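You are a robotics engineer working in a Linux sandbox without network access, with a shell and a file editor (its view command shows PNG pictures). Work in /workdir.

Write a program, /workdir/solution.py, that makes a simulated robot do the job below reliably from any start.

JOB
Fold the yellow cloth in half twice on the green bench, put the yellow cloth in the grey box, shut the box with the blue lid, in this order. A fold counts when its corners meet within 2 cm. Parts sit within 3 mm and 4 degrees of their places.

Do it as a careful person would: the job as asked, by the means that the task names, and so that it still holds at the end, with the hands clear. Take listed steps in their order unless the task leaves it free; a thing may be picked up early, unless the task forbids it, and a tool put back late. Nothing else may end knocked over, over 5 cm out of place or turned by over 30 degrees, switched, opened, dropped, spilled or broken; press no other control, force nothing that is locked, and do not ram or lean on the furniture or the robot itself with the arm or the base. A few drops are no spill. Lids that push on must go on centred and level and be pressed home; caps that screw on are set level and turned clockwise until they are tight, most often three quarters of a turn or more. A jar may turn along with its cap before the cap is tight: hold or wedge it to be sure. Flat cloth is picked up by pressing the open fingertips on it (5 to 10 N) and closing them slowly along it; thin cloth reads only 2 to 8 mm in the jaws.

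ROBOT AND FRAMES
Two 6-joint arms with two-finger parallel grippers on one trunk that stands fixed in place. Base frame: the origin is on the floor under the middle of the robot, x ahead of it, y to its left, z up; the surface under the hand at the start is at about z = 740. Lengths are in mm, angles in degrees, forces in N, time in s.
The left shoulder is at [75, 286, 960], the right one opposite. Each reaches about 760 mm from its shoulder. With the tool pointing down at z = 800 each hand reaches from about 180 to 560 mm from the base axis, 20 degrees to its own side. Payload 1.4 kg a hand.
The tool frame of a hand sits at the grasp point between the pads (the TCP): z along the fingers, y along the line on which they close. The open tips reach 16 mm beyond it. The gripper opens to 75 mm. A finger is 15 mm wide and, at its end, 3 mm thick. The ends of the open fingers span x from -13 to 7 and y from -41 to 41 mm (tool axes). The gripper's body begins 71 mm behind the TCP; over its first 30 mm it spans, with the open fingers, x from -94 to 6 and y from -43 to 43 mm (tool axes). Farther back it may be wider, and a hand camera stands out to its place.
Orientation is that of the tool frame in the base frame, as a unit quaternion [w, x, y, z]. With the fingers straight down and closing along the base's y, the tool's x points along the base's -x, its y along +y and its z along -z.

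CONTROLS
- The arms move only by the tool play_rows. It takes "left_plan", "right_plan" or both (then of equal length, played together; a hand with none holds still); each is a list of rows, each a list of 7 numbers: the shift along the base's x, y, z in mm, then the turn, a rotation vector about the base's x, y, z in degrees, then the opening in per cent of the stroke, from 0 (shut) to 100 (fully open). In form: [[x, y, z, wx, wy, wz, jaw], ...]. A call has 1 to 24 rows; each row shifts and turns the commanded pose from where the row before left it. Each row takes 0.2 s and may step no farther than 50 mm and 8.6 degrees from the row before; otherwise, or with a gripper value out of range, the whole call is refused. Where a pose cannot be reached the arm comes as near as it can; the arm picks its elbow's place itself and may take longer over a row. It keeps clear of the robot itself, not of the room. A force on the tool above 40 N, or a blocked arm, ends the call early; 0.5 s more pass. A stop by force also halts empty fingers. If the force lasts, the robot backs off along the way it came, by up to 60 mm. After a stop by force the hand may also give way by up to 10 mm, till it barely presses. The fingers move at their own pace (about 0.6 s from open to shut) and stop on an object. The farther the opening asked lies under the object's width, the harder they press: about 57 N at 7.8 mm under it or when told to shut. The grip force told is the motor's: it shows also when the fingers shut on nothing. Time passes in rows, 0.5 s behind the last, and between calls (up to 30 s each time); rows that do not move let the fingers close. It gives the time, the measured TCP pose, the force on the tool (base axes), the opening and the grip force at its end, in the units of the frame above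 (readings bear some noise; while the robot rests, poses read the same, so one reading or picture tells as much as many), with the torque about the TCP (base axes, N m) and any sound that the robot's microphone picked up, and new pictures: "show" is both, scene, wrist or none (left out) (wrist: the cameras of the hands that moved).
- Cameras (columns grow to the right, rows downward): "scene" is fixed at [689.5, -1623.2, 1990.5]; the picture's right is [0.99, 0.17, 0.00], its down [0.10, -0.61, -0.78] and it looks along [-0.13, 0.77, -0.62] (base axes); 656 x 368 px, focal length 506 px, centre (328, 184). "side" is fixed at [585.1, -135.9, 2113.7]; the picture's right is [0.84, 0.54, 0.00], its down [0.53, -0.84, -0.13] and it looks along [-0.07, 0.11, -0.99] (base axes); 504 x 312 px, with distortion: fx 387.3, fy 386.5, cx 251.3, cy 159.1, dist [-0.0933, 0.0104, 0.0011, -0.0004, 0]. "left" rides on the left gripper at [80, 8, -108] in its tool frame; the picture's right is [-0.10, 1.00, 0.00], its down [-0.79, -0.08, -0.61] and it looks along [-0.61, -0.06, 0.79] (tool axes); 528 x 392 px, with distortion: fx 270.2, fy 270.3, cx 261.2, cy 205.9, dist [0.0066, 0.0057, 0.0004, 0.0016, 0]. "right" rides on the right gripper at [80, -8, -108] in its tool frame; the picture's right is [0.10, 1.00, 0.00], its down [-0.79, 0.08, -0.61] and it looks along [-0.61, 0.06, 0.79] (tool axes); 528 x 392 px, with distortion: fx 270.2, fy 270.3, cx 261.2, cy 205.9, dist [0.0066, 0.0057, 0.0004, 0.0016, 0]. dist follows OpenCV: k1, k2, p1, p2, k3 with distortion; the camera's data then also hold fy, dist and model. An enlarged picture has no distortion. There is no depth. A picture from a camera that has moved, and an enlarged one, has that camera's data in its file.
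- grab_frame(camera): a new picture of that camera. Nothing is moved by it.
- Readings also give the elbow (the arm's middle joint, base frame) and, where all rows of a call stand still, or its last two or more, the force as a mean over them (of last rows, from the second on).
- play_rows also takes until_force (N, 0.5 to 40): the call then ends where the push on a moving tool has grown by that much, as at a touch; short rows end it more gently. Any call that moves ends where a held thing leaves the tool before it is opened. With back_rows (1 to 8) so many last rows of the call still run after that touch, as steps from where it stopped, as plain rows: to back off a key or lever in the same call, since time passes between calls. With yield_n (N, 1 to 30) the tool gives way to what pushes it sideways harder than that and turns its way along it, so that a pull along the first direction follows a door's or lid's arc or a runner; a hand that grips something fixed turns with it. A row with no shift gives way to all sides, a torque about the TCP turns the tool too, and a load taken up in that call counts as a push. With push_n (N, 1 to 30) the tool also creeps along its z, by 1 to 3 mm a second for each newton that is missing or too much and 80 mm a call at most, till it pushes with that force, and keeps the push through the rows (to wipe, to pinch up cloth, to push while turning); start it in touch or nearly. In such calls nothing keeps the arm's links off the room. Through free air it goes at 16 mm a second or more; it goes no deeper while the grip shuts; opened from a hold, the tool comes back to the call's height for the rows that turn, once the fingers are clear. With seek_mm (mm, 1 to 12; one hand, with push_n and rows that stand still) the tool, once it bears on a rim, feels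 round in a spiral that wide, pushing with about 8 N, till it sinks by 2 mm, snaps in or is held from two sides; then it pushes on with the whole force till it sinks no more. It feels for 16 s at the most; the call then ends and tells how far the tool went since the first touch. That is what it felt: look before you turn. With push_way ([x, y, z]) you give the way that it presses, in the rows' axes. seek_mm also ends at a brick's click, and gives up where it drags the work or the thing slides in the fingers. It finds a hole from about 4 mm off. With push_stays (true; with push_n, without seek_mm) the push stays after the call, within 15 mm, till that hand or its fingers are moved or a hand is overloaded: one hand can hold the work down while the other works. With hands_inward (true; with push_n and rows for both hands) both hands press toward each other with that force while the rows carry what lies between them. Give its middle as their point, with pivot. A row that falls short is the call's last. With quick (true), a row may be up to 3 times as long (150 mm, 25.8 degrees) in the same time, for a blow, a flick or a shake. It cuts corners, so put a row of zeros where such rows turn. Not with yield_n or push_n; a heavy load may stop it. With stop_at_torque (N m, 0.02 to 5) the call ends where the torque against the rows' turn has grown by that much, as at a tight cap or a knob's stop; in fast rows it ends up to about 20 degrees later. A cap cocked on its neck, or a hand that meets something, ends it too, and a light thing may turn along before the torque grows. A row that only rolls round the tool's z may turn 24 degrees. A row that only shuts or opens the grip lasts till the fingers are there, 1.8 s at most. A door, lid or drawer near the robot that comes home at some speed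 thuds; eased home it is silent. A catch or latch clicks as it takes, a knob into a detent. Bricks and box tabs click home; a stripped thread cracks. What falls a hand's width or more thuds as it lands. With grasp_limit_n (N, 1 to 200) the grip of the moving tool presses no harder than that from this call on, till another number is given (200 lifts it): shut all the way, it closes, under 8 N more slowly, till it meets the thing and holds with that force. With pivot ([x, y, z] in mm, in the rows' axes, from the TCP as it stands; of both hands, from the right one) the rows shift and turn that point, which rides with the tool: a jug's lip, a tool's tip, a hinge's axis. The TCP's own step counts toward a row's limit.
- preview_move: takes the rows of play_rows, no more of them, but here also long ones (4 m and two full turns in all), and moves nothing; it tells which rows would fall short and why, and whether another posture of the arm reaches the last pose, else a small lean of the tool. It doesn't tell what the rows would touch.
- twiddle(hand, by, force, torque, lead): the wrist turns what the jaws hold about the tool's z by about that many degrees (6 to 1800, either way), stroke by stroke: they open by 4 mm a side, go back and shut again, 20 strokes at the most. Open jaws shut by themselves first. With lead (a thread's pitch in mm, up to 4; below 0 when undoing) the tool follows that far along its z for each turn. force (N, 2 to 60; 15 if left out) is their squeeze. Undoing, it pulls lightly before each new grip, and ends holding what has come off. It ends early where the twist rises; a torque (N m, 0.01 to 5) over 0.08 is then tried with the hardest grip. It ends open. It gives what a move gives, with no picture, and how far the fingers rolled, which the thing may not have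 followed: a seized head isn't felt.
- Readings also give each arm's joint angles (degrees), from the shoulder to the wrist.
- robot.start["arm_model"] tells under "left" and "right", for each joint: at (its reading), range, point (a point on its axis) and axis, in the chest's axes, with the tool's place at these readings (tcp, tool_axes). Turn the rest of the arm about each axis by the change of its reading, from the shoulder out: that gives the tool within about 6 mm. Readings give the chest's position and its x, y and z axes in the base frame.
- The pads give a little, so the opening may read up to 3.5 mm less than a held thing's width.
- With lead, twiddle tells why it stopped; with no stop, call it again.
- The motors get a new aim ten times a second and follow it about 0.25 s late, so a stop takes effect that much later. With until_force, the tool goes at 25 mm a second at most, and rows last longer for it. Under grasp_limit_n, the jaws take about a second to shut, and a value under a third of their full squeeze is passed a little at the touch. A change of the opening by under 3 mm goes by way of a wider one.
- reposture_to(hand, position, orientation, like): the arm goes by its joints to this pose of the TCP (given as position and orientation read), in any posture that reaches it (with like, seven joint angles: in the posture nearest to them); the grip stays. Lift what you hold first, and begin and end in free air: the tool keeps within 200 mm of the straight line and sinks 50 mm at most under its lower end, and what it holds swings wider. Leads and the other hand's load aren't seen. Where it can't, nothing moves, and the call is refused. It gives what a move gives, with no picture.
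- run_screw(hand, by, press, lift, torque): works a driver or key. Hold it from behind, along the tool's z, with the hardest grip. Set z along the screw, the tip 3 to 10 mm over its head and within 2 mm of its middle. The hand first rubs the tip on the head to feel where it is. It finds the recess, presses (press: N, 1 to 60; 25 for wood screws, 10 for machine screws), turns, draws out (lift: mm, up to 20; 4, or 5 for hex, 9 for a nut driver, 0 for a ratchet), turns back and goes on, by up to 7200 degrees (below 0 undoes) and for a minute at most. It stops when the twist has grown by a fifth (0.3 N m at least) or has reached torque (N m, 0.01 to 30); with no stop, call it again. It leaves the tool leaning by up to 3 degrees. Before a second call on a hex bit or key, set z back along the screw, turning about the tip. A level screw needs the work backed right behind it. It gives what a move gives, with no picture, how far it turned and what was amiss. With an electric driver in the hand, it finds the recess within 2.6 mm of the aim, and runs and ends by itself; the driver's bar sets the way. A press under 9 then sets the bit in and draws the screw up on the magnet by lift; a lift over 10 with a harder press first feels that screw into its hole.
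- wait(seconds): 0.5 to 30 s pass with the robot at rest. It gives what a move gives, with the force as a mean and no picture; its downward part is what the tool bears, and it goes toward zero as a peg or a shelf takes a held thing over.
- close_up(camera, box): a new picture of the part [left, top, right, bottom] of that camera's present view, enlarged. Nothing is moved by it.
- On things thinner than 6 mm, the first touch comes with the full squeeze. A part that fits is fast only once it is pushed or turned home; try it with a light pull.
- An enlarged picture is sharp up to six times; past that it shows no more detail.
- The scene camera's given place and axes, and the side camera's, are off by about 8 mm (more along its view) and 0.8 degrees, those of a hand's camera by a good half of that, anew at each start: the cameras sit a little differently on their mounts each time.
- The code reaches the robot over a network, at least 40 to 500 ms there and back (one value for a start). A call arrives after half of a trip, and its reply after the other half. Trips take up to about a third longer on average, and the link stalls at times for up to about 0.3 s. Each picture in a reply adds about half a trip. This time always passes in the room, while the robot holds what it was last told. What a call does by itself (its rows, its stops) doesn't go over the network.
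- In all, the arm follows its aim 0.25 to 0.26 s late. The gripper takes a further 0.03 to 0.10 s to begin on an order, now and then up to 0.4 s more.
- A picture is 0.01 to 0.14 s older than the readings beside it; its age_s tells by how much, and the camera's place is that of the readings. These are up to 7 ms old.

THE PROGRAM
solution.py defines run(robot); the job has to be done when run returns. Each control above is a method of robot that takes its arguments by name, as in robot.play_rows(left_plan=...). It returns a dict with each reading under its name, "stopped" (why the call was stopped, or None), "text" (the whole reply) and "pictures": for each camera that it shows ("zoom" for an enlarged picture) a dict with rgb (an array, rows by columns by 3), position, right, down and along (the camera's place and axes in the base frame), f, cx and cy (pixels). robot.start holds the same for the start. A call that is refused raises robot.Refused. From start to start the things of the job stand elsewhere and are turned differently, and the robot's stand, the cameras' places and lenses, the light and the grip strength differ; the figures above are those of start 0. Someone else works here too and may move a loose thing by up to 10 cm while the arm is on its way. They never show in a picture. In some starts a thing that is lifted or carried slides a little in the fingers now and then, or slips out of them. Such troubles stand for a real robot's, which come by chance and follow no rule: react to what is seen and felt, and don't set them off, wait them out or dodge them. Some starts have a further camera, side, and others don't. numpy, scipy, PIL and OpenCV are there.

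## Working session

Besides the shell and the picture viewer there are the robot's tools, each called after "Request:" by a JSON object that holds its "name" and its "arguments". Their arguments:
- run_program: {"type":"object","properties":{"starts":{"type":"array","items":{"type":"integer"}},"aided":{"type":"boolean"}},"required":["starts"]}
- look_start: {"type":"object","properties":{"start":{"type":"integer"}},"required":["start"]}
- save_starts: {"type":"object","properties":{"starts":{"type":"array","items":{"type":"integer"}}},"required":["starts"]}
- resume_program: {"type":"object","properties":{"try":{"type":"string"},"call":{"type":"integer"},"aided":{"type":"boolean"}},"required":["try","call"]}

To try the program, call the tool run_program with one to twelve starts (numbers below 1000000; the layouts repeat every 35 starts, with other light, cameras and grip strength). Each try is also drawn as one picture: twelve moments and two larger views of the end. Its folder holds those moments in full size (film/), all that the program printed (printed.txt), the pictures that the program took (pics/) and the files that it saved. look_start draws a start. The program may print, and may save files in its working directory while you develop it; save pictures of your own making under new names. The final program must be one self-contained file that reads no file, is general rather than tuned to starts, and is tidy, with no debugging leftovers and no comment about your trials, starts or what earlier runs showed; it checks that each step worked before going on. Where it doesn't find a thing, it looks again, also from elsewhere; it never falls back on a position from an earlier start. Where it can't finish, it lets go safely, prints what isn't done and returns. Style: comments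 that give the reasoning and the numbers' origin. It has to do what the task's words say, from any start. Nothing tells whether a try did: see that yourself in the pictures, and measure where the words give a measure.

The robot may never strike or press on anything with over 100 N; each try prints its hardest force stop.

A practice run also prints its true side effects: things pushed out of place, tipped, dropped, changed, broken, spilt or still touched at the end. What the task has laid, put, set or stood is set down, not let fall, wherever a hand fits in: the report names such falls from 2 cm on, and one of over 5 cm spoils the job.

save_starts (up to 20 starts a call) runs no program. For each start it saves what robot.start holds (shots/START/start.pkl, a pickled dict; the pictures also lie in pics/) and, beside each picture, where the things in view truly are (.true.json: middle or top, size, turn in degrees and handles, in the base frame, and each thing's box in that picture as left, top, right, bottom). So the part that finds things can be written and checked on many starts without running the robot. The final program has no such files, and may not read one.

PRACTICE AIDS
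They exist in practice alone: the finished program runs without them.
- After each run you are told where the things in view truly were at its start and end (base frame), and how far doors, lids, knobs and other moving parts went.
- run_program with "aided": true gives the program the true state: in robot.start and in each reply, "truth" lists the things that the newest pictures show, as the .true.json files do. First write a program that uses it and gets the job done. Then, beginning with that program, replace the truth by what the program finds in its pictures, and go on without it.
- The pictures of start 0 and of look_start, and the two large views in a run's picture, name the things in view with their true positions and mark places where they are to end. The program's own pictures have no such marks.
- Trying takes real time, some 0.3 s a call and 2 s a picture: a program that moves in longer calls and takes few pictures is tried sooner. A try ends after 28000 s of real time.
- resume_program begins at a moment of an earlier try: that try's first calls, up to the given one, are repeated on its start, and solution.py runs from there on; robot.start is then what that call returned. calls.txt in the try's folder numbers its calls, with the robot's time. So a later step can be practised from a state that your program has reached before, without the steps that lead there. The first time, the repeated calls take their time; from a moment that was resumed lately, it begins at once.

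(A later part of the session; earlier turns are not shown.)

View /workdir/dev/m.png

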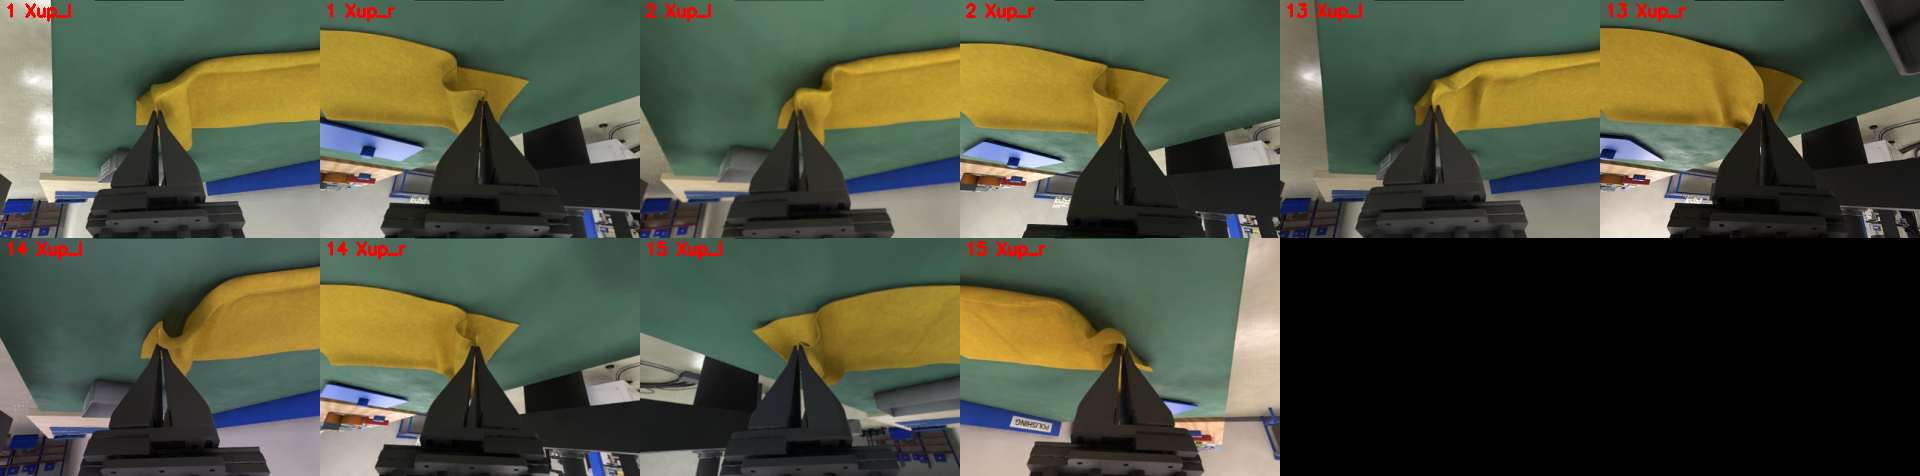

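```bash
cd /workdir && ls && ls src dev && wc -l src/*.py dev/*.py && cat src/a_base.py
```

```text
__pycache__
dev
pics
runs
shots
solution.py
src
start0
dev:
_ck.py
all_left.png
all_right.png
all_scene.png
all_side.png
an_cal.py
b.sh
cams.py
core.py
dbg.py
e1.py
e10.py
e11.py
e12.py
e13.py
e14.py
e15.py
e2.py
e3.py
e4.py
e5.py
e6.py
e7.py
e8.py
e9.py
e_cal.py
ex.py
f1a.py
fold.py
g.sh
kin.py
lay.py
lib0.py
list.py
m.png
m2.png
mk.sh
mkr.sh
mont.py
res.sh
t_cal.py
t_flip.py
t_k.py
t_plan.py
t_reach.py
t_sq.py
tips.py
wrap.py
x.sh

src:
a_base.py
b_job.py
dbg.py
   663 src/a_base.py
   481 src/b_job.py
    99 src/dbg.py
     1 dev/_ck.py
    81 dev/an_cal.py
    13 dev/cams.py
   561 dev/core.py
    86 dev/dbg.py
    27 dev/e1.py
    19 dev/e10.py
    34 dev/e11.py
    12 dev/e12.py
    21 dev/e13.py
    33 dev/e14.py
    88 dev/e15.py
    41 dev/e2.py
     6 dev/e3.py
     5 dev/e4.py
    17 dev/e5.py
    33 dev/e6.py
     8 dev/e7.py
     7 dev/e8.py
    24 dev/e9.py
    21 dev/e_cal.py
    13 dev/ex.py
    24 dev/f1a.py
   149 dev/fold.py
    47 dev/kin.py
    11 dev/lay.py
    83 dev/lib0.py
    13 dev/list.py
    17 dev/mont.py
    41 dev/t_cal.py
    15 dev/t_flip.py
    15 dev/t_k.py
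    19 dev/t_plan.py
    13 dev/t_reach.py
    32 dev/t_sq.py
    14 dev/tips.py
     6 dev/wrap.py
  2893 total
import math
import re
from collections import namedtuple

import cv2
import numpy as np
from scipy import ndimage
from scipy.spatial.transform import Rotation

UP = np.array([0.0, 0.0, 1.0])
AHEAD = np.array([1.0, 0.0, 0.0])
DOWN = np.diag([-1.0, 1.0, -1.0])
JOINTS = [0, 1, 3, 4, 5, 6]
STROKE = 75.0
EMPTY = 0.8
TIP = np.array([4.0, 0.0, 16.0])
APEX = np.array([7.0, 38.5, 14.0])
STIFFNESS = np.array([80.0, 80.0, 80.0, 10.0, 10.0, 10.0])
ERROR_MEAN = np.r_[np.zeros(6), 0.04, 0.06, 0.45, np.zeros(9)]
ERROR_SIGMA = np.r_[1.5, 1.5, 1.5, 3, 3, 3, 0.03, 0.04, 0.2, 4, 4, 8, 0.5, 0.5, 0.5, 15, 15, 15]
PLAY = np.array([0.2, 0.15, 0.15, 0.25, 0.25, 0.3])
EASINGS = sorted((math.hypot(tilt, twist), tilt, twist) for tilt in range(-30, 55, 5) for twist in range(0, 40, 6))
EDGE_TERMS = 5
CELL = 4.0
GRID = np.stack(np.meshgrid(np.arange(140, 900, CELL), np.arange(-640, 640, CELL), 0.0, indexing="ij"), -1)[:, :, 0]

Slab = namedtuple("Slab", "name colour half radius depth top")
LID = Slab("lid", "blue", 102.0, 10.0, 3.0, 9.0)
BOX = Slab("box", "grey", 100.0, 9.0, 45.0, 45.0)


class Trouble(Exception):
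    """A step did not work."""


def turn(degrees):
    return cv2.Rodrigues(np.radians(np.asarray(degrees, float)))[0]


def turn_vector(matrix):
    return np.degrees(Rotation.from_matrix(matrix).as_rotvec())


def unit(v):
    return np.asarray(v, float) / np.linalg.norm(v)


def heading(degrees):
    return np.array([np.cos(np.radians(degrees)), np.sin(np.radians(degrees)), 0.0])


def bearing(v):
    return np.degrees(np.arctan2(v[1], v[0]))


def wrap(degrees, period=360.0):
    return (degrees + period / 2) % period - period / 2


def hand_axes(yaw=0.0, tilt=0.0):
    return turn([0, 0, yaw]) @ turn([0, -tilt, 0]) @ DOWN


def fit(blocks, mean, sigma, scales, first=None):
    x = np.array(mean if first is None else first, float)
    weight = 1.0 / np.asarray(sigma, float) ** 2
    for scale in scales:
        normal, slope = np.diag(weight), weight * (x - mean)
        for function, index in blocks:
            part = x[index]
            miss = function(part)
            if len(miss) == 0:
                continue
            jac = np.array([function(part + 1e-3 * e) - miss for e in np.eye(len(part))]).T / 1e-3
            trust = 1.0 / (1.0 + (miss / scale) ** 2)
            normal[np.ix_(index, index)] += jac.T @ (jac * trust[:, None])
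            slope[index] += jac.T @ (trust * miss)
        x -= np.linalg.solve(normal, slope)
    return x


class Arm:
    def __init__(self, name, start):
        self.name = name
        self.side = 1 if name == "left" else -1
        model, chest = start["arm_model"][name], np.array(start["chest position"])
        self.zero = np.array(model["at"])[JOINTS]
        self.limits = np.array(model["range"])[JOINTS]
        self.points = np.array(model["point"])[JOINTS] + chest
        self.axes = np.array([unit(a) for a in np.array(model["axis"])[JOINTS]])
        self.tool = (np.array(model["tcp"]) + chest,
                     Rotation.from_matrix(np.array(model["tool_axes"]).T).as_matrix())
        self.base = self.points[0]
        place, rot, points, _ = self.chain(np.array([0, 0, 90, 90, 90, 0]))
        self.shoulder = points[1] - self.base
        self.wrist = rot.T @ (np.array([points[5][0], place[1], points[4][2]]) - place)
        forearm = points[3] - points[2]
        self.lengths = points[2][2] - points[1][2], np.linalg.norm(forearm), points[3][2] - points[4][2]
        self.crook = math.atan2(forearm[2], forearm[0])
        self.errors = ERROR_MEAN.copy()
        self.trim = np.zeros(6)
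        self.read(start)
        self.command = self.chain(self.angles)[:2]
        self.adrift = True
        self.jaw = self.width
        place, axes = camera_pose(start["pictures"][name])
        self.mount = (self.command[1].T @ (place - self.command[0]), self.command[1].T @ axes)

    def read(self, reply):
        self.angles = np.array(reply[self.name + "_joint angles"])[JOINTS]
        self.width = reply[self.name + "_gripper_width"]
        self.force = np.array(reply.get(self.name + "_mean force", reply[self.name + "_ft_force"]))

    def chain(self, angles):
        rot, shift, points, axes = np.eye(3), np.zeros(3), [], []
        for point, axis, angle in zip(self.points, self.axes, angles - self.zero):
            points.append(rot @ point + shift)
            axes.append(rot @ axis)
            rot = rot @ turn(axis * angle)
            shift = points[-1] - rot @ point
        return rot @ self.tool[0] + shift, rot @ self.tool[1], np.array(points), np.array(axes)

    def moments(self, angles):
        place, rot, points, axes = self.chain(angles)
        masses = [(2, points[2], 9.0), (3, points[3], 8.0), (6, place + rot @ [-40, 0, -120], 12.0)]
        return np.array([sum(np.cross(at - points[j], -UP * newtons) @ axes[j] / 1000
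                             for link, at, newtons in masses if link > j) for j in (1, 2, 3)])

    def slack(self, angles, errors=None, moments=None):
        errors = self.errors if errors is None else errors
        moments = self.moments(angles) if moments is None else moments
        return errors[:6] + np.r_[0, errors[6:9] * moments, 0, 0]

    def pose(self):
        place, rot = self.chain(self.angles + self.slack(self.angles))[:2]
        return place + self.errors[15:], rot

    def tip(self):
        place, rot = self.pose()
        return place + rot @ TIP

    def lens(self, errors=None):
        errors = self.errors if errors is None else errors
        return self.mount[0] + self.mount[1] @ errors[9:12], self.mount[1] @ turn(errors[12:15])

    def camera(self, angles, errors=None, moments=None, play=0.0):
        errors = self.errors if errors is None else errors
        place, rot = self.chain(angles + self.slack(angles, errors, moments) + play)[:2]
        offset, axes = self.lens(errors)
        return place + errors[15:] + rot @ offset, rot @ axes

    def solve(self, place, rot, margin=0.0):
        wrist = place - self.errors[15:] + rot @ self.wrist - self.base
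        swing = math.atan2(wrist[1], wrist[0])
        cos, sin = math.cos(swing), math.sin(swing)
        x, _, z = (np.array([[cos, sin, 0], [-sin, cos, 0], [0, 0, 1]]) @ rot).T
        pitch = math.atan2(z[0], z[2]) % (2 * math.pi)
        level = np.array([math.cos(pitch), 0, -math.sin(pitch)])
        roll = math.atan2(x @ [-z[1] * math.sin(pitch), math.hypot(z[0], z[2]), -z[1] * math.cos(pitch)], x @ level)
        upper, fore, link = self.lengths
        out = math.hypot(wrist[0], wrist[1]) - self.shoulder[0] - link * math.sin(pitch)
        high = wrist[2] - self.shoulder[2] - link * math.cos(pitch)
        bend = (out ** 2 + high ** 2 - upper ** 2 - fore ** 2) / (2 * upper * fore)
        if abs(bend) > math.cos(math.radians(3 * margin)):
            return None
        bend = math.acos(bend)
        lift = math.atan2(out, high) - math.atan2(fore * math.sin(bend), upper + fore * math.cos(bend))
        elbow = bend + self.crook
        angles = np.degrees([-self.side * swing, lift, elbow, pitch - lift - elbow,
                             math.pi / 2 + self.side * math.asin(z[1]), -self.side * roll])
        inside = (angles > self.limits[:, 0] + margin).all() and (angles < self.limits[:, 1] - margin).all()
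        return angles if inside else None

    def reaches(self, tip, rot, margin=6.0):
        place = tip - rot @ TIP
        camera, palm = place + rot @ self.mount[0] - self.base, place - 100 * rot[:, 2] - self.base
        clear = (camera[0] > 130 or camera[2] > -40) and palm[0] > 170
        return clear and self.solve(place, rot, margin) is not None

    def ease(self, tip, rot, margin=6.0):
        """The reachable axes nearest to the wanted ones, and how far they differ."""
        swing = bearing(tip - self.base)
        back = -np.sign(wrap(bearing(-rot[:, 0]) - swing))
        for cost, tilt, twist in EASINGS:
            eased = turn(heading(swing - 90) * tilt) @ turn(UP * back * twist) @ rot
            if self.reaches(tip, eased, margin):
                return eased, cost
        return rot, np.inf

    def aim(self, tip, rot):
        angles = self.solve(tip - rot @ TIP, rot)
        if angles is None:
            raise Trouble(f"the {self.name} hand cannot reach {np.round(tip)}")
        return angles - self.slack(angles)

    def order(self, tip, rot, push=None):
        angles = self.aim(tip, rot)
        if push is not None:
            points, axes = self.chain(angles)[2:]
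            angles = angles + np.degrees(np.cross(axes, tip - points) @ push / 1000 / STIFFNESS)
        return self.chain(angles + self.trim)[:2]


def camera_pose(picture):
    axes = np.c_[picture["right"], picture["down"], picture["along"]]
    return np.array(picture["position"], float), Rotation.from_matrix(axes).as_matrix()


class View:
    def __init__(self, picture, arm=None):
        self.rgb = picture["rgb"]
        self.arm = arm
        self.angles = None if arm is None else arm.angles.copy()
        self.place, self.axes = camera_pose(picture) if arm is None else arm.camera(arm.angles)
        self.focal = picture["f"]
        self.matrix = np.array([[picture["f"], 0, picture["cx"] - 0.5],
                                [0, picture.get("fy", picture["f"]), picture["cy"] - 0.5], [0, 0, 1]])
        self.dist = np.array(picture.get("dist", np.zeros(5)), float)
        hsv = cv2.cvtColor(cv2.GaussianBlur(self.rgb, (0, 0), 0.7), cv2.COLOR_RGB2HSV).astype(int)
        hue, sat, val = 2 * hsv[..., 0], hsv[..., 1], hsv[..., 2]
        self.yellow = (hue > 32) & (hue < 70) & (sat > 145) & (val > 50)
        self.green = (hue > 100) & (hue < 190) & (sat > 45) & (val > 25)
        self.blue = (hue > 205) & (hue < 250) & (sat > 80) & (val > 40)
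        self.grey = (sat < 60) & (val > 55) & ~self.green

    def rays(self, pixels):
        if len(pixels) == 0:
            return np.zeros((0, 3))
        flat = cv2.undistortPoints(np.array(pixels, float).reshape(-1, 1, 2), self.matrix, self.dist)
        return np.c_[flat.reshape(-1, 2), np.ones(len(pixels))]

    def on_level(self, pixels, z):
        rays = self.rays(pixels) @ self.axes.T
        return self.place + rays * ((z - self.place[2]) / np.minimum(rays[:, 2:], -1e-3))

    def pixels(self, points):
        local = (np.asarray(points, float).reshape(-1, 3) - self.place) @ self.axes
        flat = local[:, :2] / np.maximum(local[:, 2:], 1e-6)
        ahead = (local[:, 2] > 1) & (np.abs(flat).max(axis=1) < 1.5)
        x, y = np.where(ahead[:, None], flat, 0.0).T
        k1, k2, p1, p2, k3 = self.dist
        r2 = x * x + y * y
        radial = 1 + r2 * (k1 + r2 * (k2 + r2 * k3))
        bent = np.c_[x * radial + 2 * p1 * x * y + p2 * (r2 + 2 * x * x),
                     y * radial + p1 * (r2 + 2 * y * y) + 2 * p2 * x * y]
        return np.where(ahead[:, None], bent * np.diag(self.matrix)[:2] + self.matrix[:2, 2], -1e4)

    def at(self, image, pixels, order=0):
        pixels = np.asarray(pixels)
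        return ndimage.map_coordinates(image, [pixels[..., 1], pixels[..., 0]], order=order)

    def border(self, mask, outside, shade, every=5):
        """Sub-pixel points where the mask meets the outside mask."""
        labels, _ = ndimage.label(mask)
        mask = mask & (np.bincount(labels.ravel())[labels] > 300)
        contours = cv2.findContours(mask.astype(np.uint8), cv2.RETR_EXTERNAL, cv2.CHAIN_APPROX_NONE)[0]
        if not contours:
            return np.zeros((0, 2))
        pixels = np.vstack([c[::every, 0] for c in contours])
        pixels = pixels[((pixels > 6) & (pixels < np.array(mask.shape[::-1]) - 7)).all(axis=1)]
        slope = np.dstack(np.gradient(cv2.GaussianBlur(mask.astype(np.float32), (0, 0), 2))[::-1])
        out = -slope[pixels[:, 1], pixels[:, 0]]
        out /= np.linalg.norm(out, axis=1, keepdims=True) + 1e-9
        keep = self.at(outside, pixels + 5 * out) & self.at(outside, pixels + 3 * out)
        pixels, out = pixels[keep], out[keep]
        steps = np.arange(-4, 4.01, 0.25)
        profile = self.at(shade, pixels[:, None] + steps[:, None] * out[:, None], 1)
        high, low = profile[:, :4].mean(axis=1), profile[:, -4:].mean(axis=1)
        share = np.clip((profile - low[:, None]) / (high - low + 1e-6)[:, None], 0, 1)
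        return pixels + out * (0.25 * share.sum(axis=1) - 4.125)[:, None]

    def yellowness(self):
        return self.rgb.astype(np.float32) @ np.float32([1.0, 0.3, -0.8])

    def rim(self, mask, every=3):
        rgb = self.rgb.astype(np.float32)
        return self.border(mask, self.green, rgb @ np.float32([0.5, -1.0, 0.5]), every)

    def cloth_border(self, every=5):
        return self.border(self.yellow, self.green, self.yellowness(), every)


def finger_apexes(view):
    """Pixels of the two finger ends, each only where cloth lies behind it."""
    arm, found = view.arm, {}
    shade = view.yellowness()
    for sign in (1, -1):
        local = (APEX * [1, sign, 1] - arm.mount[0]) @ arm.mount[1]
        u, v = np.round(view.matrix @ local / local[2])[:2].astype(int)
        left, top = u - 40, v - 35
        patch, cloth = shade[top:v + 35, left:u + 40], view.yellow[top:v + 35, left:u + 40]
        if cloth.mean() < 0.3:
            continue
        bright, dark = np.median(patch[cloth]), np.percentile(patch, 2)
        fine = cv2.resize(patch, None, fx=4, fy=4, interpolation=cv2.INTER_LINEAR)
        labels, _ = ndimage.label(fine < (bright + dark) / 2)
        lowest = labels[-1][labels[-1] > 0]
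        if len(lowest) == 0:
            continue
        rows, columns = np.nonzero(labels == np.bincount(lowest).argmax())
        end = rows < rows.min() + 8
        apex = np.array([left + (columns[end].mean() + 0.5) / 4 - 0.5, top + rows.min() / 4 - 0.5])
< truncated lines 408-483 >
...it([(miss, np.arange(8 + 4 * EDGE_TERMS))], np.r_[corners[:, :2].ravel(), np.zeros(4 * EDGE_TERMS)],
            np.r_[np.full(8, 10.0), np.tile(4.0 / (1 + np.arange(EDGE_TERMS)), 4)], [20, 10, 6, 4, 3, 3])
    sheet = Sheet(np.c_[x[:8].reshape(4, 2), np.full(4, bench)], x[8:].reshape(4, -1))
    sheet.points = points
    return sheet


def calibrate(arms, views, corners, bench, bench_sigma=3.0):
    shape = 9 + 4 * EDGE_TERMS
    mean = [np.r_[corners[:, :2].ravel(), bench, np.zeros(4 * EDGE_TERMS)]]
    sigma = [np.r_[np.full(8, 50.0), bench_sigma, np.tile(10.0 / (1 + np.arange(EDGE_TERMS)), 4)]]
    own, blocks, edges = {}, [], []
    for arm in arms:
        own[arm] = sum(map(len, mean)) + np.arange(len(ERROR_MEAN))
        mean.append(ERROR_MEAN)
        sigma.append(ERROR_SIGMA)

    def edge_block(view, rays, moments):
        cameras = {}

        def miss(x):
            key = x[shape:].tobytes()
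            if key not in cameras:
                cameras[key] = view.arm.camera(view.angles, x[shape:-6], moments, x[-6:])
            place, axes = cameras[key]
            ways = rays @ axes.T
            depth = (x[8] + 1.5 - place[2]) / np.minimum(ways[:, 2], -0.05)
            off, normals = outline_miss(place[:2] + ways[:, :2] * depth[:, None],
                                        x[:8].reshape(4, 2), x[9:shape].reshape(4, -1))
            slant = np.abs(ways[:, 2]) / np.hypot(ways[:, 2], (ways[:, :2] * normals).sum(axis=1))
            return off * slant * view.focal / depth / 0.7
        return miss

    def apex_block(view, sign, ray):
        def miss(x):
            offset, axes = view.arm.lens(x)
            local = (APEX * [1, sign, 1] - offset) @ axes
            return (local[:2] / local[2] - ray[:2]) * view.focal / 0.7
        return miss

    def square(x):
        sides = np.linalg.norm(x.reshape(4, 2) - np.roll(x.reshape(4, 2), 1, axis=0), axis=1)
        return np.r_[(sides - sides.mean()) / 4, (np.linalg.norm(x[:2] - x[4:6]) - np.linalg.norm(x[2:4] - x[6:])) / 10]

    def anchor_block(arm):
        angles = np.mean([view.angles for view in views if view.arm is arm], axis=0)
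        read, moments = arm.chain(angles)[0], arm.moments(angles)
        return lambda x: (arm.chain(angles + arm.slack(angles, x, moments))[0] + x[15:] - read) / 4

    blocks += [(square, np.arange(8))] + [(anchor_block(arm), own[arm]) for arm in arms]
    for view in views:
        play = sum(map(len, mean)) + np.arange(6)
        mean.append(np.zeros(6))
        sigma.append(PLAY)
        pixels = view.cloth_border()
        near = np.linalg.norm(view.on_level(pixels, bench) - corners.mean(axis=0), axis=1) < 300
        edges.append((edge_block(view, view.rays(pixels[near]), view.arm.moments(view.angles)),
                      np.r_[np.arange(shape), own[view.arm], play]))
        blocks += [(apex_block(view, sign, view.rays([pixel])[0]), own[view.arm])
                   for sign, pixel in finger_apexes(view).items()]
    x = fit(edges + blocks, np.concatenate(mean), np.concatenate(sigma), [60, 40, 25, 15, 10, 6, 4, 3, 2, 2, 2, 2])
    for arm in arms:
        arm.errors = x[own[arm]]
    misses = [np.percentile(np.abs(f(x[i])), 75) * 0.7 if len(f(x[i])) else 0.0 for f, i in edges]
    play = np.abs([x[i[-6:]] / PLAY for _, i in edges]).max()
    note("calibrate", x[8], np.round(misses, 2).tolist(), play, len(blocks) - 3)  #D
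    return Sheet(np.c_[x[:8].reshape(4, 2), np.full(4, x[8])], x[9:shape].reshape(4, -1)), max(misses) < 1.5 and play < 4


def spot_slab(views, slab, height):
    """Rough pose of the box or lid: a square of its colour with green all round it."""
    inside, green, count = 0.0, 0.0, 1e-6
    for view in views:
        pixels = view.pixels(GRID + UP * height)
        own = view.at(view.grey | view.yellow if slab is BOX else view.blue, pixels)
        bare = view.at(view.green, pixels)
        inside, green, count = inside + own, green + bare, count + (own | bare)
    seen = (count > 0.5).reshape(GRID.shape[:2])
    inside, green = ((share / count).reshape(GRID.shape[:2]).astype(np.float32) for share in (inside, green))
    reach = np.arange(-38, 39) * CELL
    offsets = np.stack(np.meshgrid(reach, reach, 0.0, indexing="ij"), -1)[:, :, 0]
    best = 0.0, None
    for yaw in range(-42, 48, 6):
        out = np.abs(offsets @ turn(UP * yaw)).max(axis=-1) - slab.half
        core, ring = ((zone / zone.sum()).astype(np.float32) for zone in (out < -2, (out > 2) & (out < 18)))
        score = cv2.filter2D(inside, -1, core, borderType=cv2.BORDER_CONSTANT) * cv2.filter2D(
            green + 0.4 * ~seen, -1, ring, borderType=cv2.BORDER_CONSTANT)
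        if score.max() > best[0]:
            best = score.max(), (GRID.reshape(-1, 3)[score.argmax()] + UP * height, turn(UP * yaw))
    note("spot", slab.name, best[0], best[1] and (best[1][0], bearing(best[1][1][:, 0])))  #D
    return best[1] if best[0] > 0.3 else None


def trace_slab(views, slab, guess, sigma, gate=25.0):
    """Fits the silhouette; gives the pose and how many of the four sides were seen to fit."""
    rays = [view.rays(view.rim(getattr(view, slab.colour))) @ view.axes.T for view in views]
    eyes = np.vstack([np.tile(view.place, (len(own), 1)) for view, own in zip(views, rays)])
    rays = np.vstack(rays)
    steep = rays[:, 2] < -0.3
    eyes, rays = eyes[steep], rays[steep]

    def pose(x):
        return guess[0] + x[:3], turn(x[3:]) @ guess[1]

    def grazes(x):
        place, rot = pose(x)
        start, way = (eyes - place) @ rot, rays @ rot
        depth = (np.linspace(0, -slab.depth, 2 + int(slab.depth / 6)) - start[:, 2:]) / way[:, 2:]
        points = start[:, None, :2] + way[:, None, :2] * depth[..., None]
        corner = np.abs(points) - (slab.half - slab.radius)
        out = np.linalg.norm(np.maximum(corner, 0), axis=-1) + np.minimum(corner.max(axis=-1), 0) - slab.radius
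        return out.min(axis=1), points[np.arange(len(out)), out.argmin(axis=1)]

    near = np.abs(grazes(np.zeros(6))[0]) < gate
    eyes, rays = eyes[near], rays[near]
    x = fit([(lambda x: grazes(x)[0], np.arange(6))], np.zeros(6), sigma, [15, 10, 6, 3, 2, 1, 1, 0.7])
    out, points = grazes(x)
    points = points[np.abs(out) < 1.5]
    sides = np.bincount(np.round(np.arctan2(points[:, 1], points[:, 0]) / (np.pi / 2)).astype(int) % 4, minlength=4)
    note("trace", slab.name, pose(x)[0], turn_vector(pose(x)[1]), sides, len(out), np.round(np.median(np.abs(out)), 2) if len(out) else None)  #D
    return pose(x), int((sides >= 10).sum())


def between(a, b, t):
    return a[0] + t * (b[0] - a[0]), turn(t * turn_vector(b[1] @ a[1].T)) @ a[1]


def viewpoint(arm, target, distance, yaw, tilt=0.0, ahead=22.0):
    """A pose from which the hand camera sees the target, `ahead` degrees off the tool's z."""
    for extra in range(0, 60, 5):
        rot = turn(heading(bearing(target - arm.base) - 90) * extra) @ hand_axes(yaw, tilt)
        sight = rot @ [-np.sin(np.radians(ahead)), 0, np.cos(np.radians(ahead))]
        tip = target - distance * sight + rot @ (TIP - arm.mount[0])
        if arm.reaches(tip, rot):
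            return tip, rot
    return None


class Rig:
    def __init__(self, robot):
        self.robot = robot
        self.left, self.right = self.arms = [Arm(name, robot.start) for name in ("left", "right")]
        self.fixed = [name for name in ("scene", "side") if name in robot.start["pictures"]]
        self.bench = 740.0
        self.reply = robot.start
        self.free = np.zeros(GRID.shape[:2], bool)

    def play(self, commands, jaws=None, **options):
        """commands: arm -> list of commanded poses, one for each row."""
        count, done = len(next(iter(commands.values()))), 0
        while done < count:
            part, plans = range(done, min(done + 24, count)), {}
            for arm, poses in commands.items():
                rows = plans[arm.name + "_plan"] = []
                for k in part:
                    arm.jaw = arm.jaw if jaws is None else jaws[k]
                    step = np.r_[poses[k][0] - arm.command[0], turn_vector(poses[k][1] @ arm.command[1].T)]
                    step /= max(1.0, np.linalg.norm(step[:3]) / 49, np.linalg.norm(step[3:]) / 8.5)
                    rows.append([*step.tolist(), float(np.clip(100 * arm.jaw / STROKE, 0, 100))])
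                    arm.command = arm.command[0] + step[:3], turn(step[3:]) @ arm.command[1]
            self.reply = self.robot.play_rows(**plans, **options)
            for arm in self.arms:
                arm.read(self.reply)
            stopped, done = self.reply["stopped"] or "", part.stop
            if stopped or "out of reach" in self.reply["text"]:
                note("STOPPED", self.reply["time_s"], [k.replace("out of reach, approached as far as the arm can","short")[:105] for k in self.reply["text"].split("\n") if not re.match("(left|right|chest|time)[_ ][a-z_ ]*:|stops so|.*joints allow", k)], [a.width for a in commands])  #D
                for arm in commands:
                    if stopped or arm.name + " hand out of reach" in self.reply["text"]:
                        arm.command, arm.adrift = arm.chain(arm.angles)[:2], True
                row = re.search(r"row (\d+)", stopped)
                if not (row and "left the tool" in stopped and all(arm.width > EMPTY for arm in commands)):
                    return False
                done = min(part.start + int(row.group(1)), count - 1)
        return True

    def follow(self, tracks, speed, jaw=None, **options):
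        """tracks: arm -> commanded poses to pass through; speed in mm/s."""
        tracks = {arm: [arm.command] + list(track) for arm, track in tracks.items()}
        cost = np.max([[max(np.linalg.norm(b[0] - a[0]) / (0.2 * speed),
                            np.linalg.norm(turn_vector(b[1] @ a[1].T)) / min(8.0, 0.1 * speed), 1e-6)
                        for a, b in zip(track, track[1:])] for track in tracks.values()], axis=0)
        marks = np.r_[0, np.cumsum(cost)]
        pace = np.ones(int(np.ceil(marks[-1])) + 1)
        pace[0] = pace[-1] = 0.5
        where = np.interp(np.cumsum(pace) / pace.sum() * marks[-1], marks, np.arange(len(marks)))
        legs = np.minimum(where.astype(int), len(cost) - 1)
        commands = {arm: [between(track[k], track[k + 1], w - k) for k, w in zip(legs, where)]
                    for arm, track in tracks.items()}
        return self.play(commands, None if jaw is None else [jaw] * len(where), **options)

    def move(self, stations, speed=100.0, jaw=None):
        """stations: a list of dicts arm -> (tip, axes), passed in straight lines."""
        if not self.follow({arm: [arm.order(*poses[arm]) for poses in stations] for arm in stations[0]}, speed, jaw):
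            raise Trouble("a move was cut short")

    def travel(self, goals, jaw=None):
        tracks = {}
        for arm, (tip, rot) in goals.items():
            arm.trim = np.zeros(6)
            goal = arm.aim(tip, rot)
            track = [arm.chain(arm.angles + t * (goal - arm.angles))[:2] for t in np.linspace(0, 1, 9)]
            floor = min(track[0][0][2], track[-1][0][2])
            tracks[arm] = [(place + UP * max(0.0, floor - place[2]), axes) for place, axes in track[1:]]
        if not self.follow(tracks, 220.0, jaw):
            return False
        for arm in goals:
            if arm.adrift:
                self.anchor(arm)
        return True

    def allows(self, stations):
        """Asks the robot whether it would pass these stations clear of itself."""
        plans = {}
        for arm in stations[0]:
            if any(arm.solve(poses[arm][0] - poses[arm][1] @ TIP, poses[arm][1]) is None for poses in stations):
                return False
            track = [arm.command] + [arm.order(*poses[arm]) for poses in stations]
            plans[arm.name + "_plan"] = [[*(b[0] - a[0]).tolist(), *turn_vector(b[1] @ a[1].T).tolist(), min(100.0, 100 * arm.jaw / STROKE)]
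                                         for a, b in zip(track, track[1:])]
        text = self.robot.preview_move(**plans)["text"]
        if "fall short" in text: note("preview", text[:150])  #D
        return "fall short" not in text

    def anchor(self, arm):
        x, y, z, w = Rotation.from_matrix(arm.command[1]).as_quat()
        self.reply = self.robot.reposture_to(hand=arm.name, position=arm.command[0].tolist(), orientation=[w, x, y, z],
                                             like=self.reply[arm.name + "_joint angles"])
        arm.read(self.reply)
        arm.adrift = False

    def settle(self, poses, tolerance=1.0):
        for _ in range(3):
            off = {arm: pose for arm, pose in poses.items()
                   if np.linalg.norm((arm.tip() - pose[0]) * [1, 1, 0.5]) > tolerance
                   or np.linalg.norm(turn_vector(arm.pose()[1] @ pose[1].T)) > 0.5 * tolerance}
            if not off:
                break
            for arm, pose in off.items():
                arm.trim = np.clip(arm.trim + 0.8 * (arm.aim(*pose) - arm.angles), -2, 2)
            self.play({arm: [arm.order(*pose)] * 2 for arm, pose in off.items()})
        show(self, "settled", list(poses), poses)  #D

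    def press(self, poses, force):
        tracks = {arm: [arm.order(tip - UP, rot), arm.order(tip, rot, -force * UP)] for arm, (tip, rot) in poses.items()}
        if not self.follow(tracks, 40.0):
            raise Trouble("the hand met something on its way down")

    def hold(self, arms, jaws):
        return self.play({arm: [arm.command] * len(jaws) for arm in arms}, jaws)

    def home(self, arm):
        return np.array([280.0, arm.side * 330.0, self.bench + 220]), hand_axes()

    def look(self, arm):
        return View(self.robot.grab_frame(camera=arm.name)["pictures"][arm.name], arm)

    def look_fixed(self):
        return [View(self.robot.grab_frame(camera=name)["pictures"][name]) for name in self.fixed]

    def chart(self, views):
        free, taken = False, False
        for view in views:
            pixels = view.pixels(GRID + UP * self.bench)
            free = free | view.at(view.green | view.yellow, pixels)
            taken = taken | view.at(view.blue | view.grey, pixels)
        self.free = np.where(free | taken, free, self.free.ravel()).reshape(self.free.shape)

    def room(self):
        """A function: how far points lie inside the free part of the bench (below 0: outside)."""
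        free = ndimage.binary_closing(self.free, iterations=2)
        depth = CELL * (ndimage.distance_transform_edt(free) - ndimage.distance_transform_edt(~free))
        return lambda points: ndimage.map_coordinates(depth, ((points - GRID[0, 0])[:, :2] / CELL).T, order=1, mode="nearest")


def eased(poses):
    return {arm: (tip, arm.ease(tip, rot)[0]) for arm, (tip, rot) in poses.items()}


def shifted(poses, shift):
    return {arm: (tip + shift, rot) for arm, (tip, rot) in poses.items()}


def raised(poses, height):
    return eased(shifted(poses, UP * height))
```

```bash
cd /workdir && sed -n 300,385p src/a_base.py
```

```text
        rows, columns = np.nonzero(labels == np.bincount(lowest).argmax())
        end = rows < rows.min() + 8
        apex = np.array([left + (columns[end].mean() + 0.5) / 4 - 0.5, top + rows.min() / 4 - 0.5])
        around = np.linspace(np.pi, 2 * np.pi, 9)
        if rows.min() > 8 and np.ptp(columns[end]) < 40 and view.at(
                view.yellow, apex + 6 * np.c_[np.cos(around), np.sin(around)]).all():
            found[sign] = apex
    return found


def outline_miss(points, corners, bows):
    nearest, miss, normals = np.full(len(points), 1e9), np.zeros(len(points)), np.zeros((len(points), 2))
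    for k in range(4):
        edge = corners[(k + 1) % 4] - corners[k]
        length = np.linalg.norm(edge)
        normal = np.array([edge[1], -edge[0]]) / length
        along = (points - corners[k]) @ edge / length ** 2
        within = np.clip(along, 0, 1)
        off = (points - corners[k]) @ normal - np.sin(np.pi * np.outer(within, 1 + np.arange(EDGE_TERMS))) @ bows[k]
        distance = np.hypot(off, (along - within) * length)
        closer = distance < nearest
        nearest[closer], miss[closer], normals[closer] = distance[closer], np.copysign(distance, off)[closer], normal
    return miss, normals


def find_cloth(views, bench):
    """Rough corners, anticlockwise, from a vote of all views on a grid over the bench."""
    votes = 0
    for view in views:
        pixels = view.pixels(GRID + UP * bench)
        votes = votes + view.at(view.yellow, pixels).astype(int) - view.at(view.green, pixels)
    labels, count = ndimage.label(ndimage.binary_opening(votes.reshape(GRID.shape[:2]) > 0, iterations=2))
    if count == 0:
        return None
    cells = GRID[labels == 1 + np.bincount(labels.ravel())[1:].argmax()][:, :2]
    corners = cv2.boxPoints(cv2.minAreaRect(cells.astype(np.float32))).astype(float)
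    corners = corners[np.argsort([bearing(c) for c in corners - corners.mean(axis=0)])]
    return np.c_[corners, np.full(4, bench)]


class Sheet:
    """The outline of the cloth as it lies: four corners, anticlockwise, and four wavy edges."""

    def __init__(self, corners, bows):
        self.corners, self.bows = corners, bows
        self.middle = corners.mean(axis=0)
        self.edges = np.roll(corners, -1, axis=0) - corners
        self.lengths = np.linalg.norm(self.edges, axis=1)
        self.normals = np.cross(self.edges, UP) / self.lengths[:, None]

    def facing(self, way):
        return int(np.argmax(self.normals @ way))

    def on_edge(self, k, share=0.5):
        bow = self.bows[k] @ np.sin(np.pi * share * (1 + np.arange(EDGE_TERMS)))
        return self.corners[k] + share * self.edges[k] + bow * self.normals[k]


def trace_sheet(views, bench, thickness, guess=None):
    corners = find_cloth(views, bench) if guess is None else guess
    if corners is None:
        return None
    points, weights = [], []
    for view in views:
        seen = view.on_level(view.cloth_border(4), bench + 2)
        sight = seen - view.place
        normals = outline_miss(seen[:, :2], corners[:, :2], np.zeros((4, EDGE_TERMS)))[1]
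        slope = (sight[:, :2] * normals).sum(axis=1) / -sight[:, 2]
        hidden = thickness * np.maximum(slope, 0)
        points.append(seen[:, :2] - normals * hidden[:, None] / 2)
        weights.append(1 / np.hypot(np.linalg.norm(sight, axis=1) / 250 * np.hypot(1, slope), hidden / 2))
    points, weights = np.vstack(points), np.concatenate(weights)
    near = np.abs(outline_miss(points, corners[:, :2], np.zeros((4, EDGE_TERMS)))[0]) < 45
    points, weights = points[near], weights[near]

    def miss(x):
        return outline_miss(points, x[:8].reshape(4, 2), x[8:].reshape(4, -1))[0] * weights

    x = fit([(miss, np.arange(8 + 4 * EDGE_TERMS))], np.r_[corners[:, :2].ravel(), np.zeros(4 * EDGE_TERMS)],
            np.r_[np.full(8, 10.0), np.tile(4.0 / (1 + np.arange(EDGE_TERMS)), 4)], [20, 10, 6, 4, 3, 3])
    sheet = Sheet(np.c_[x[:8].reshape(4, 2), np.full(4, bench)], x[8:].reshape(4, -1))
    sheet.points = points
    return sheet


def calibrate(arms, views, corners, bench, bench_sigma=3.0):
```

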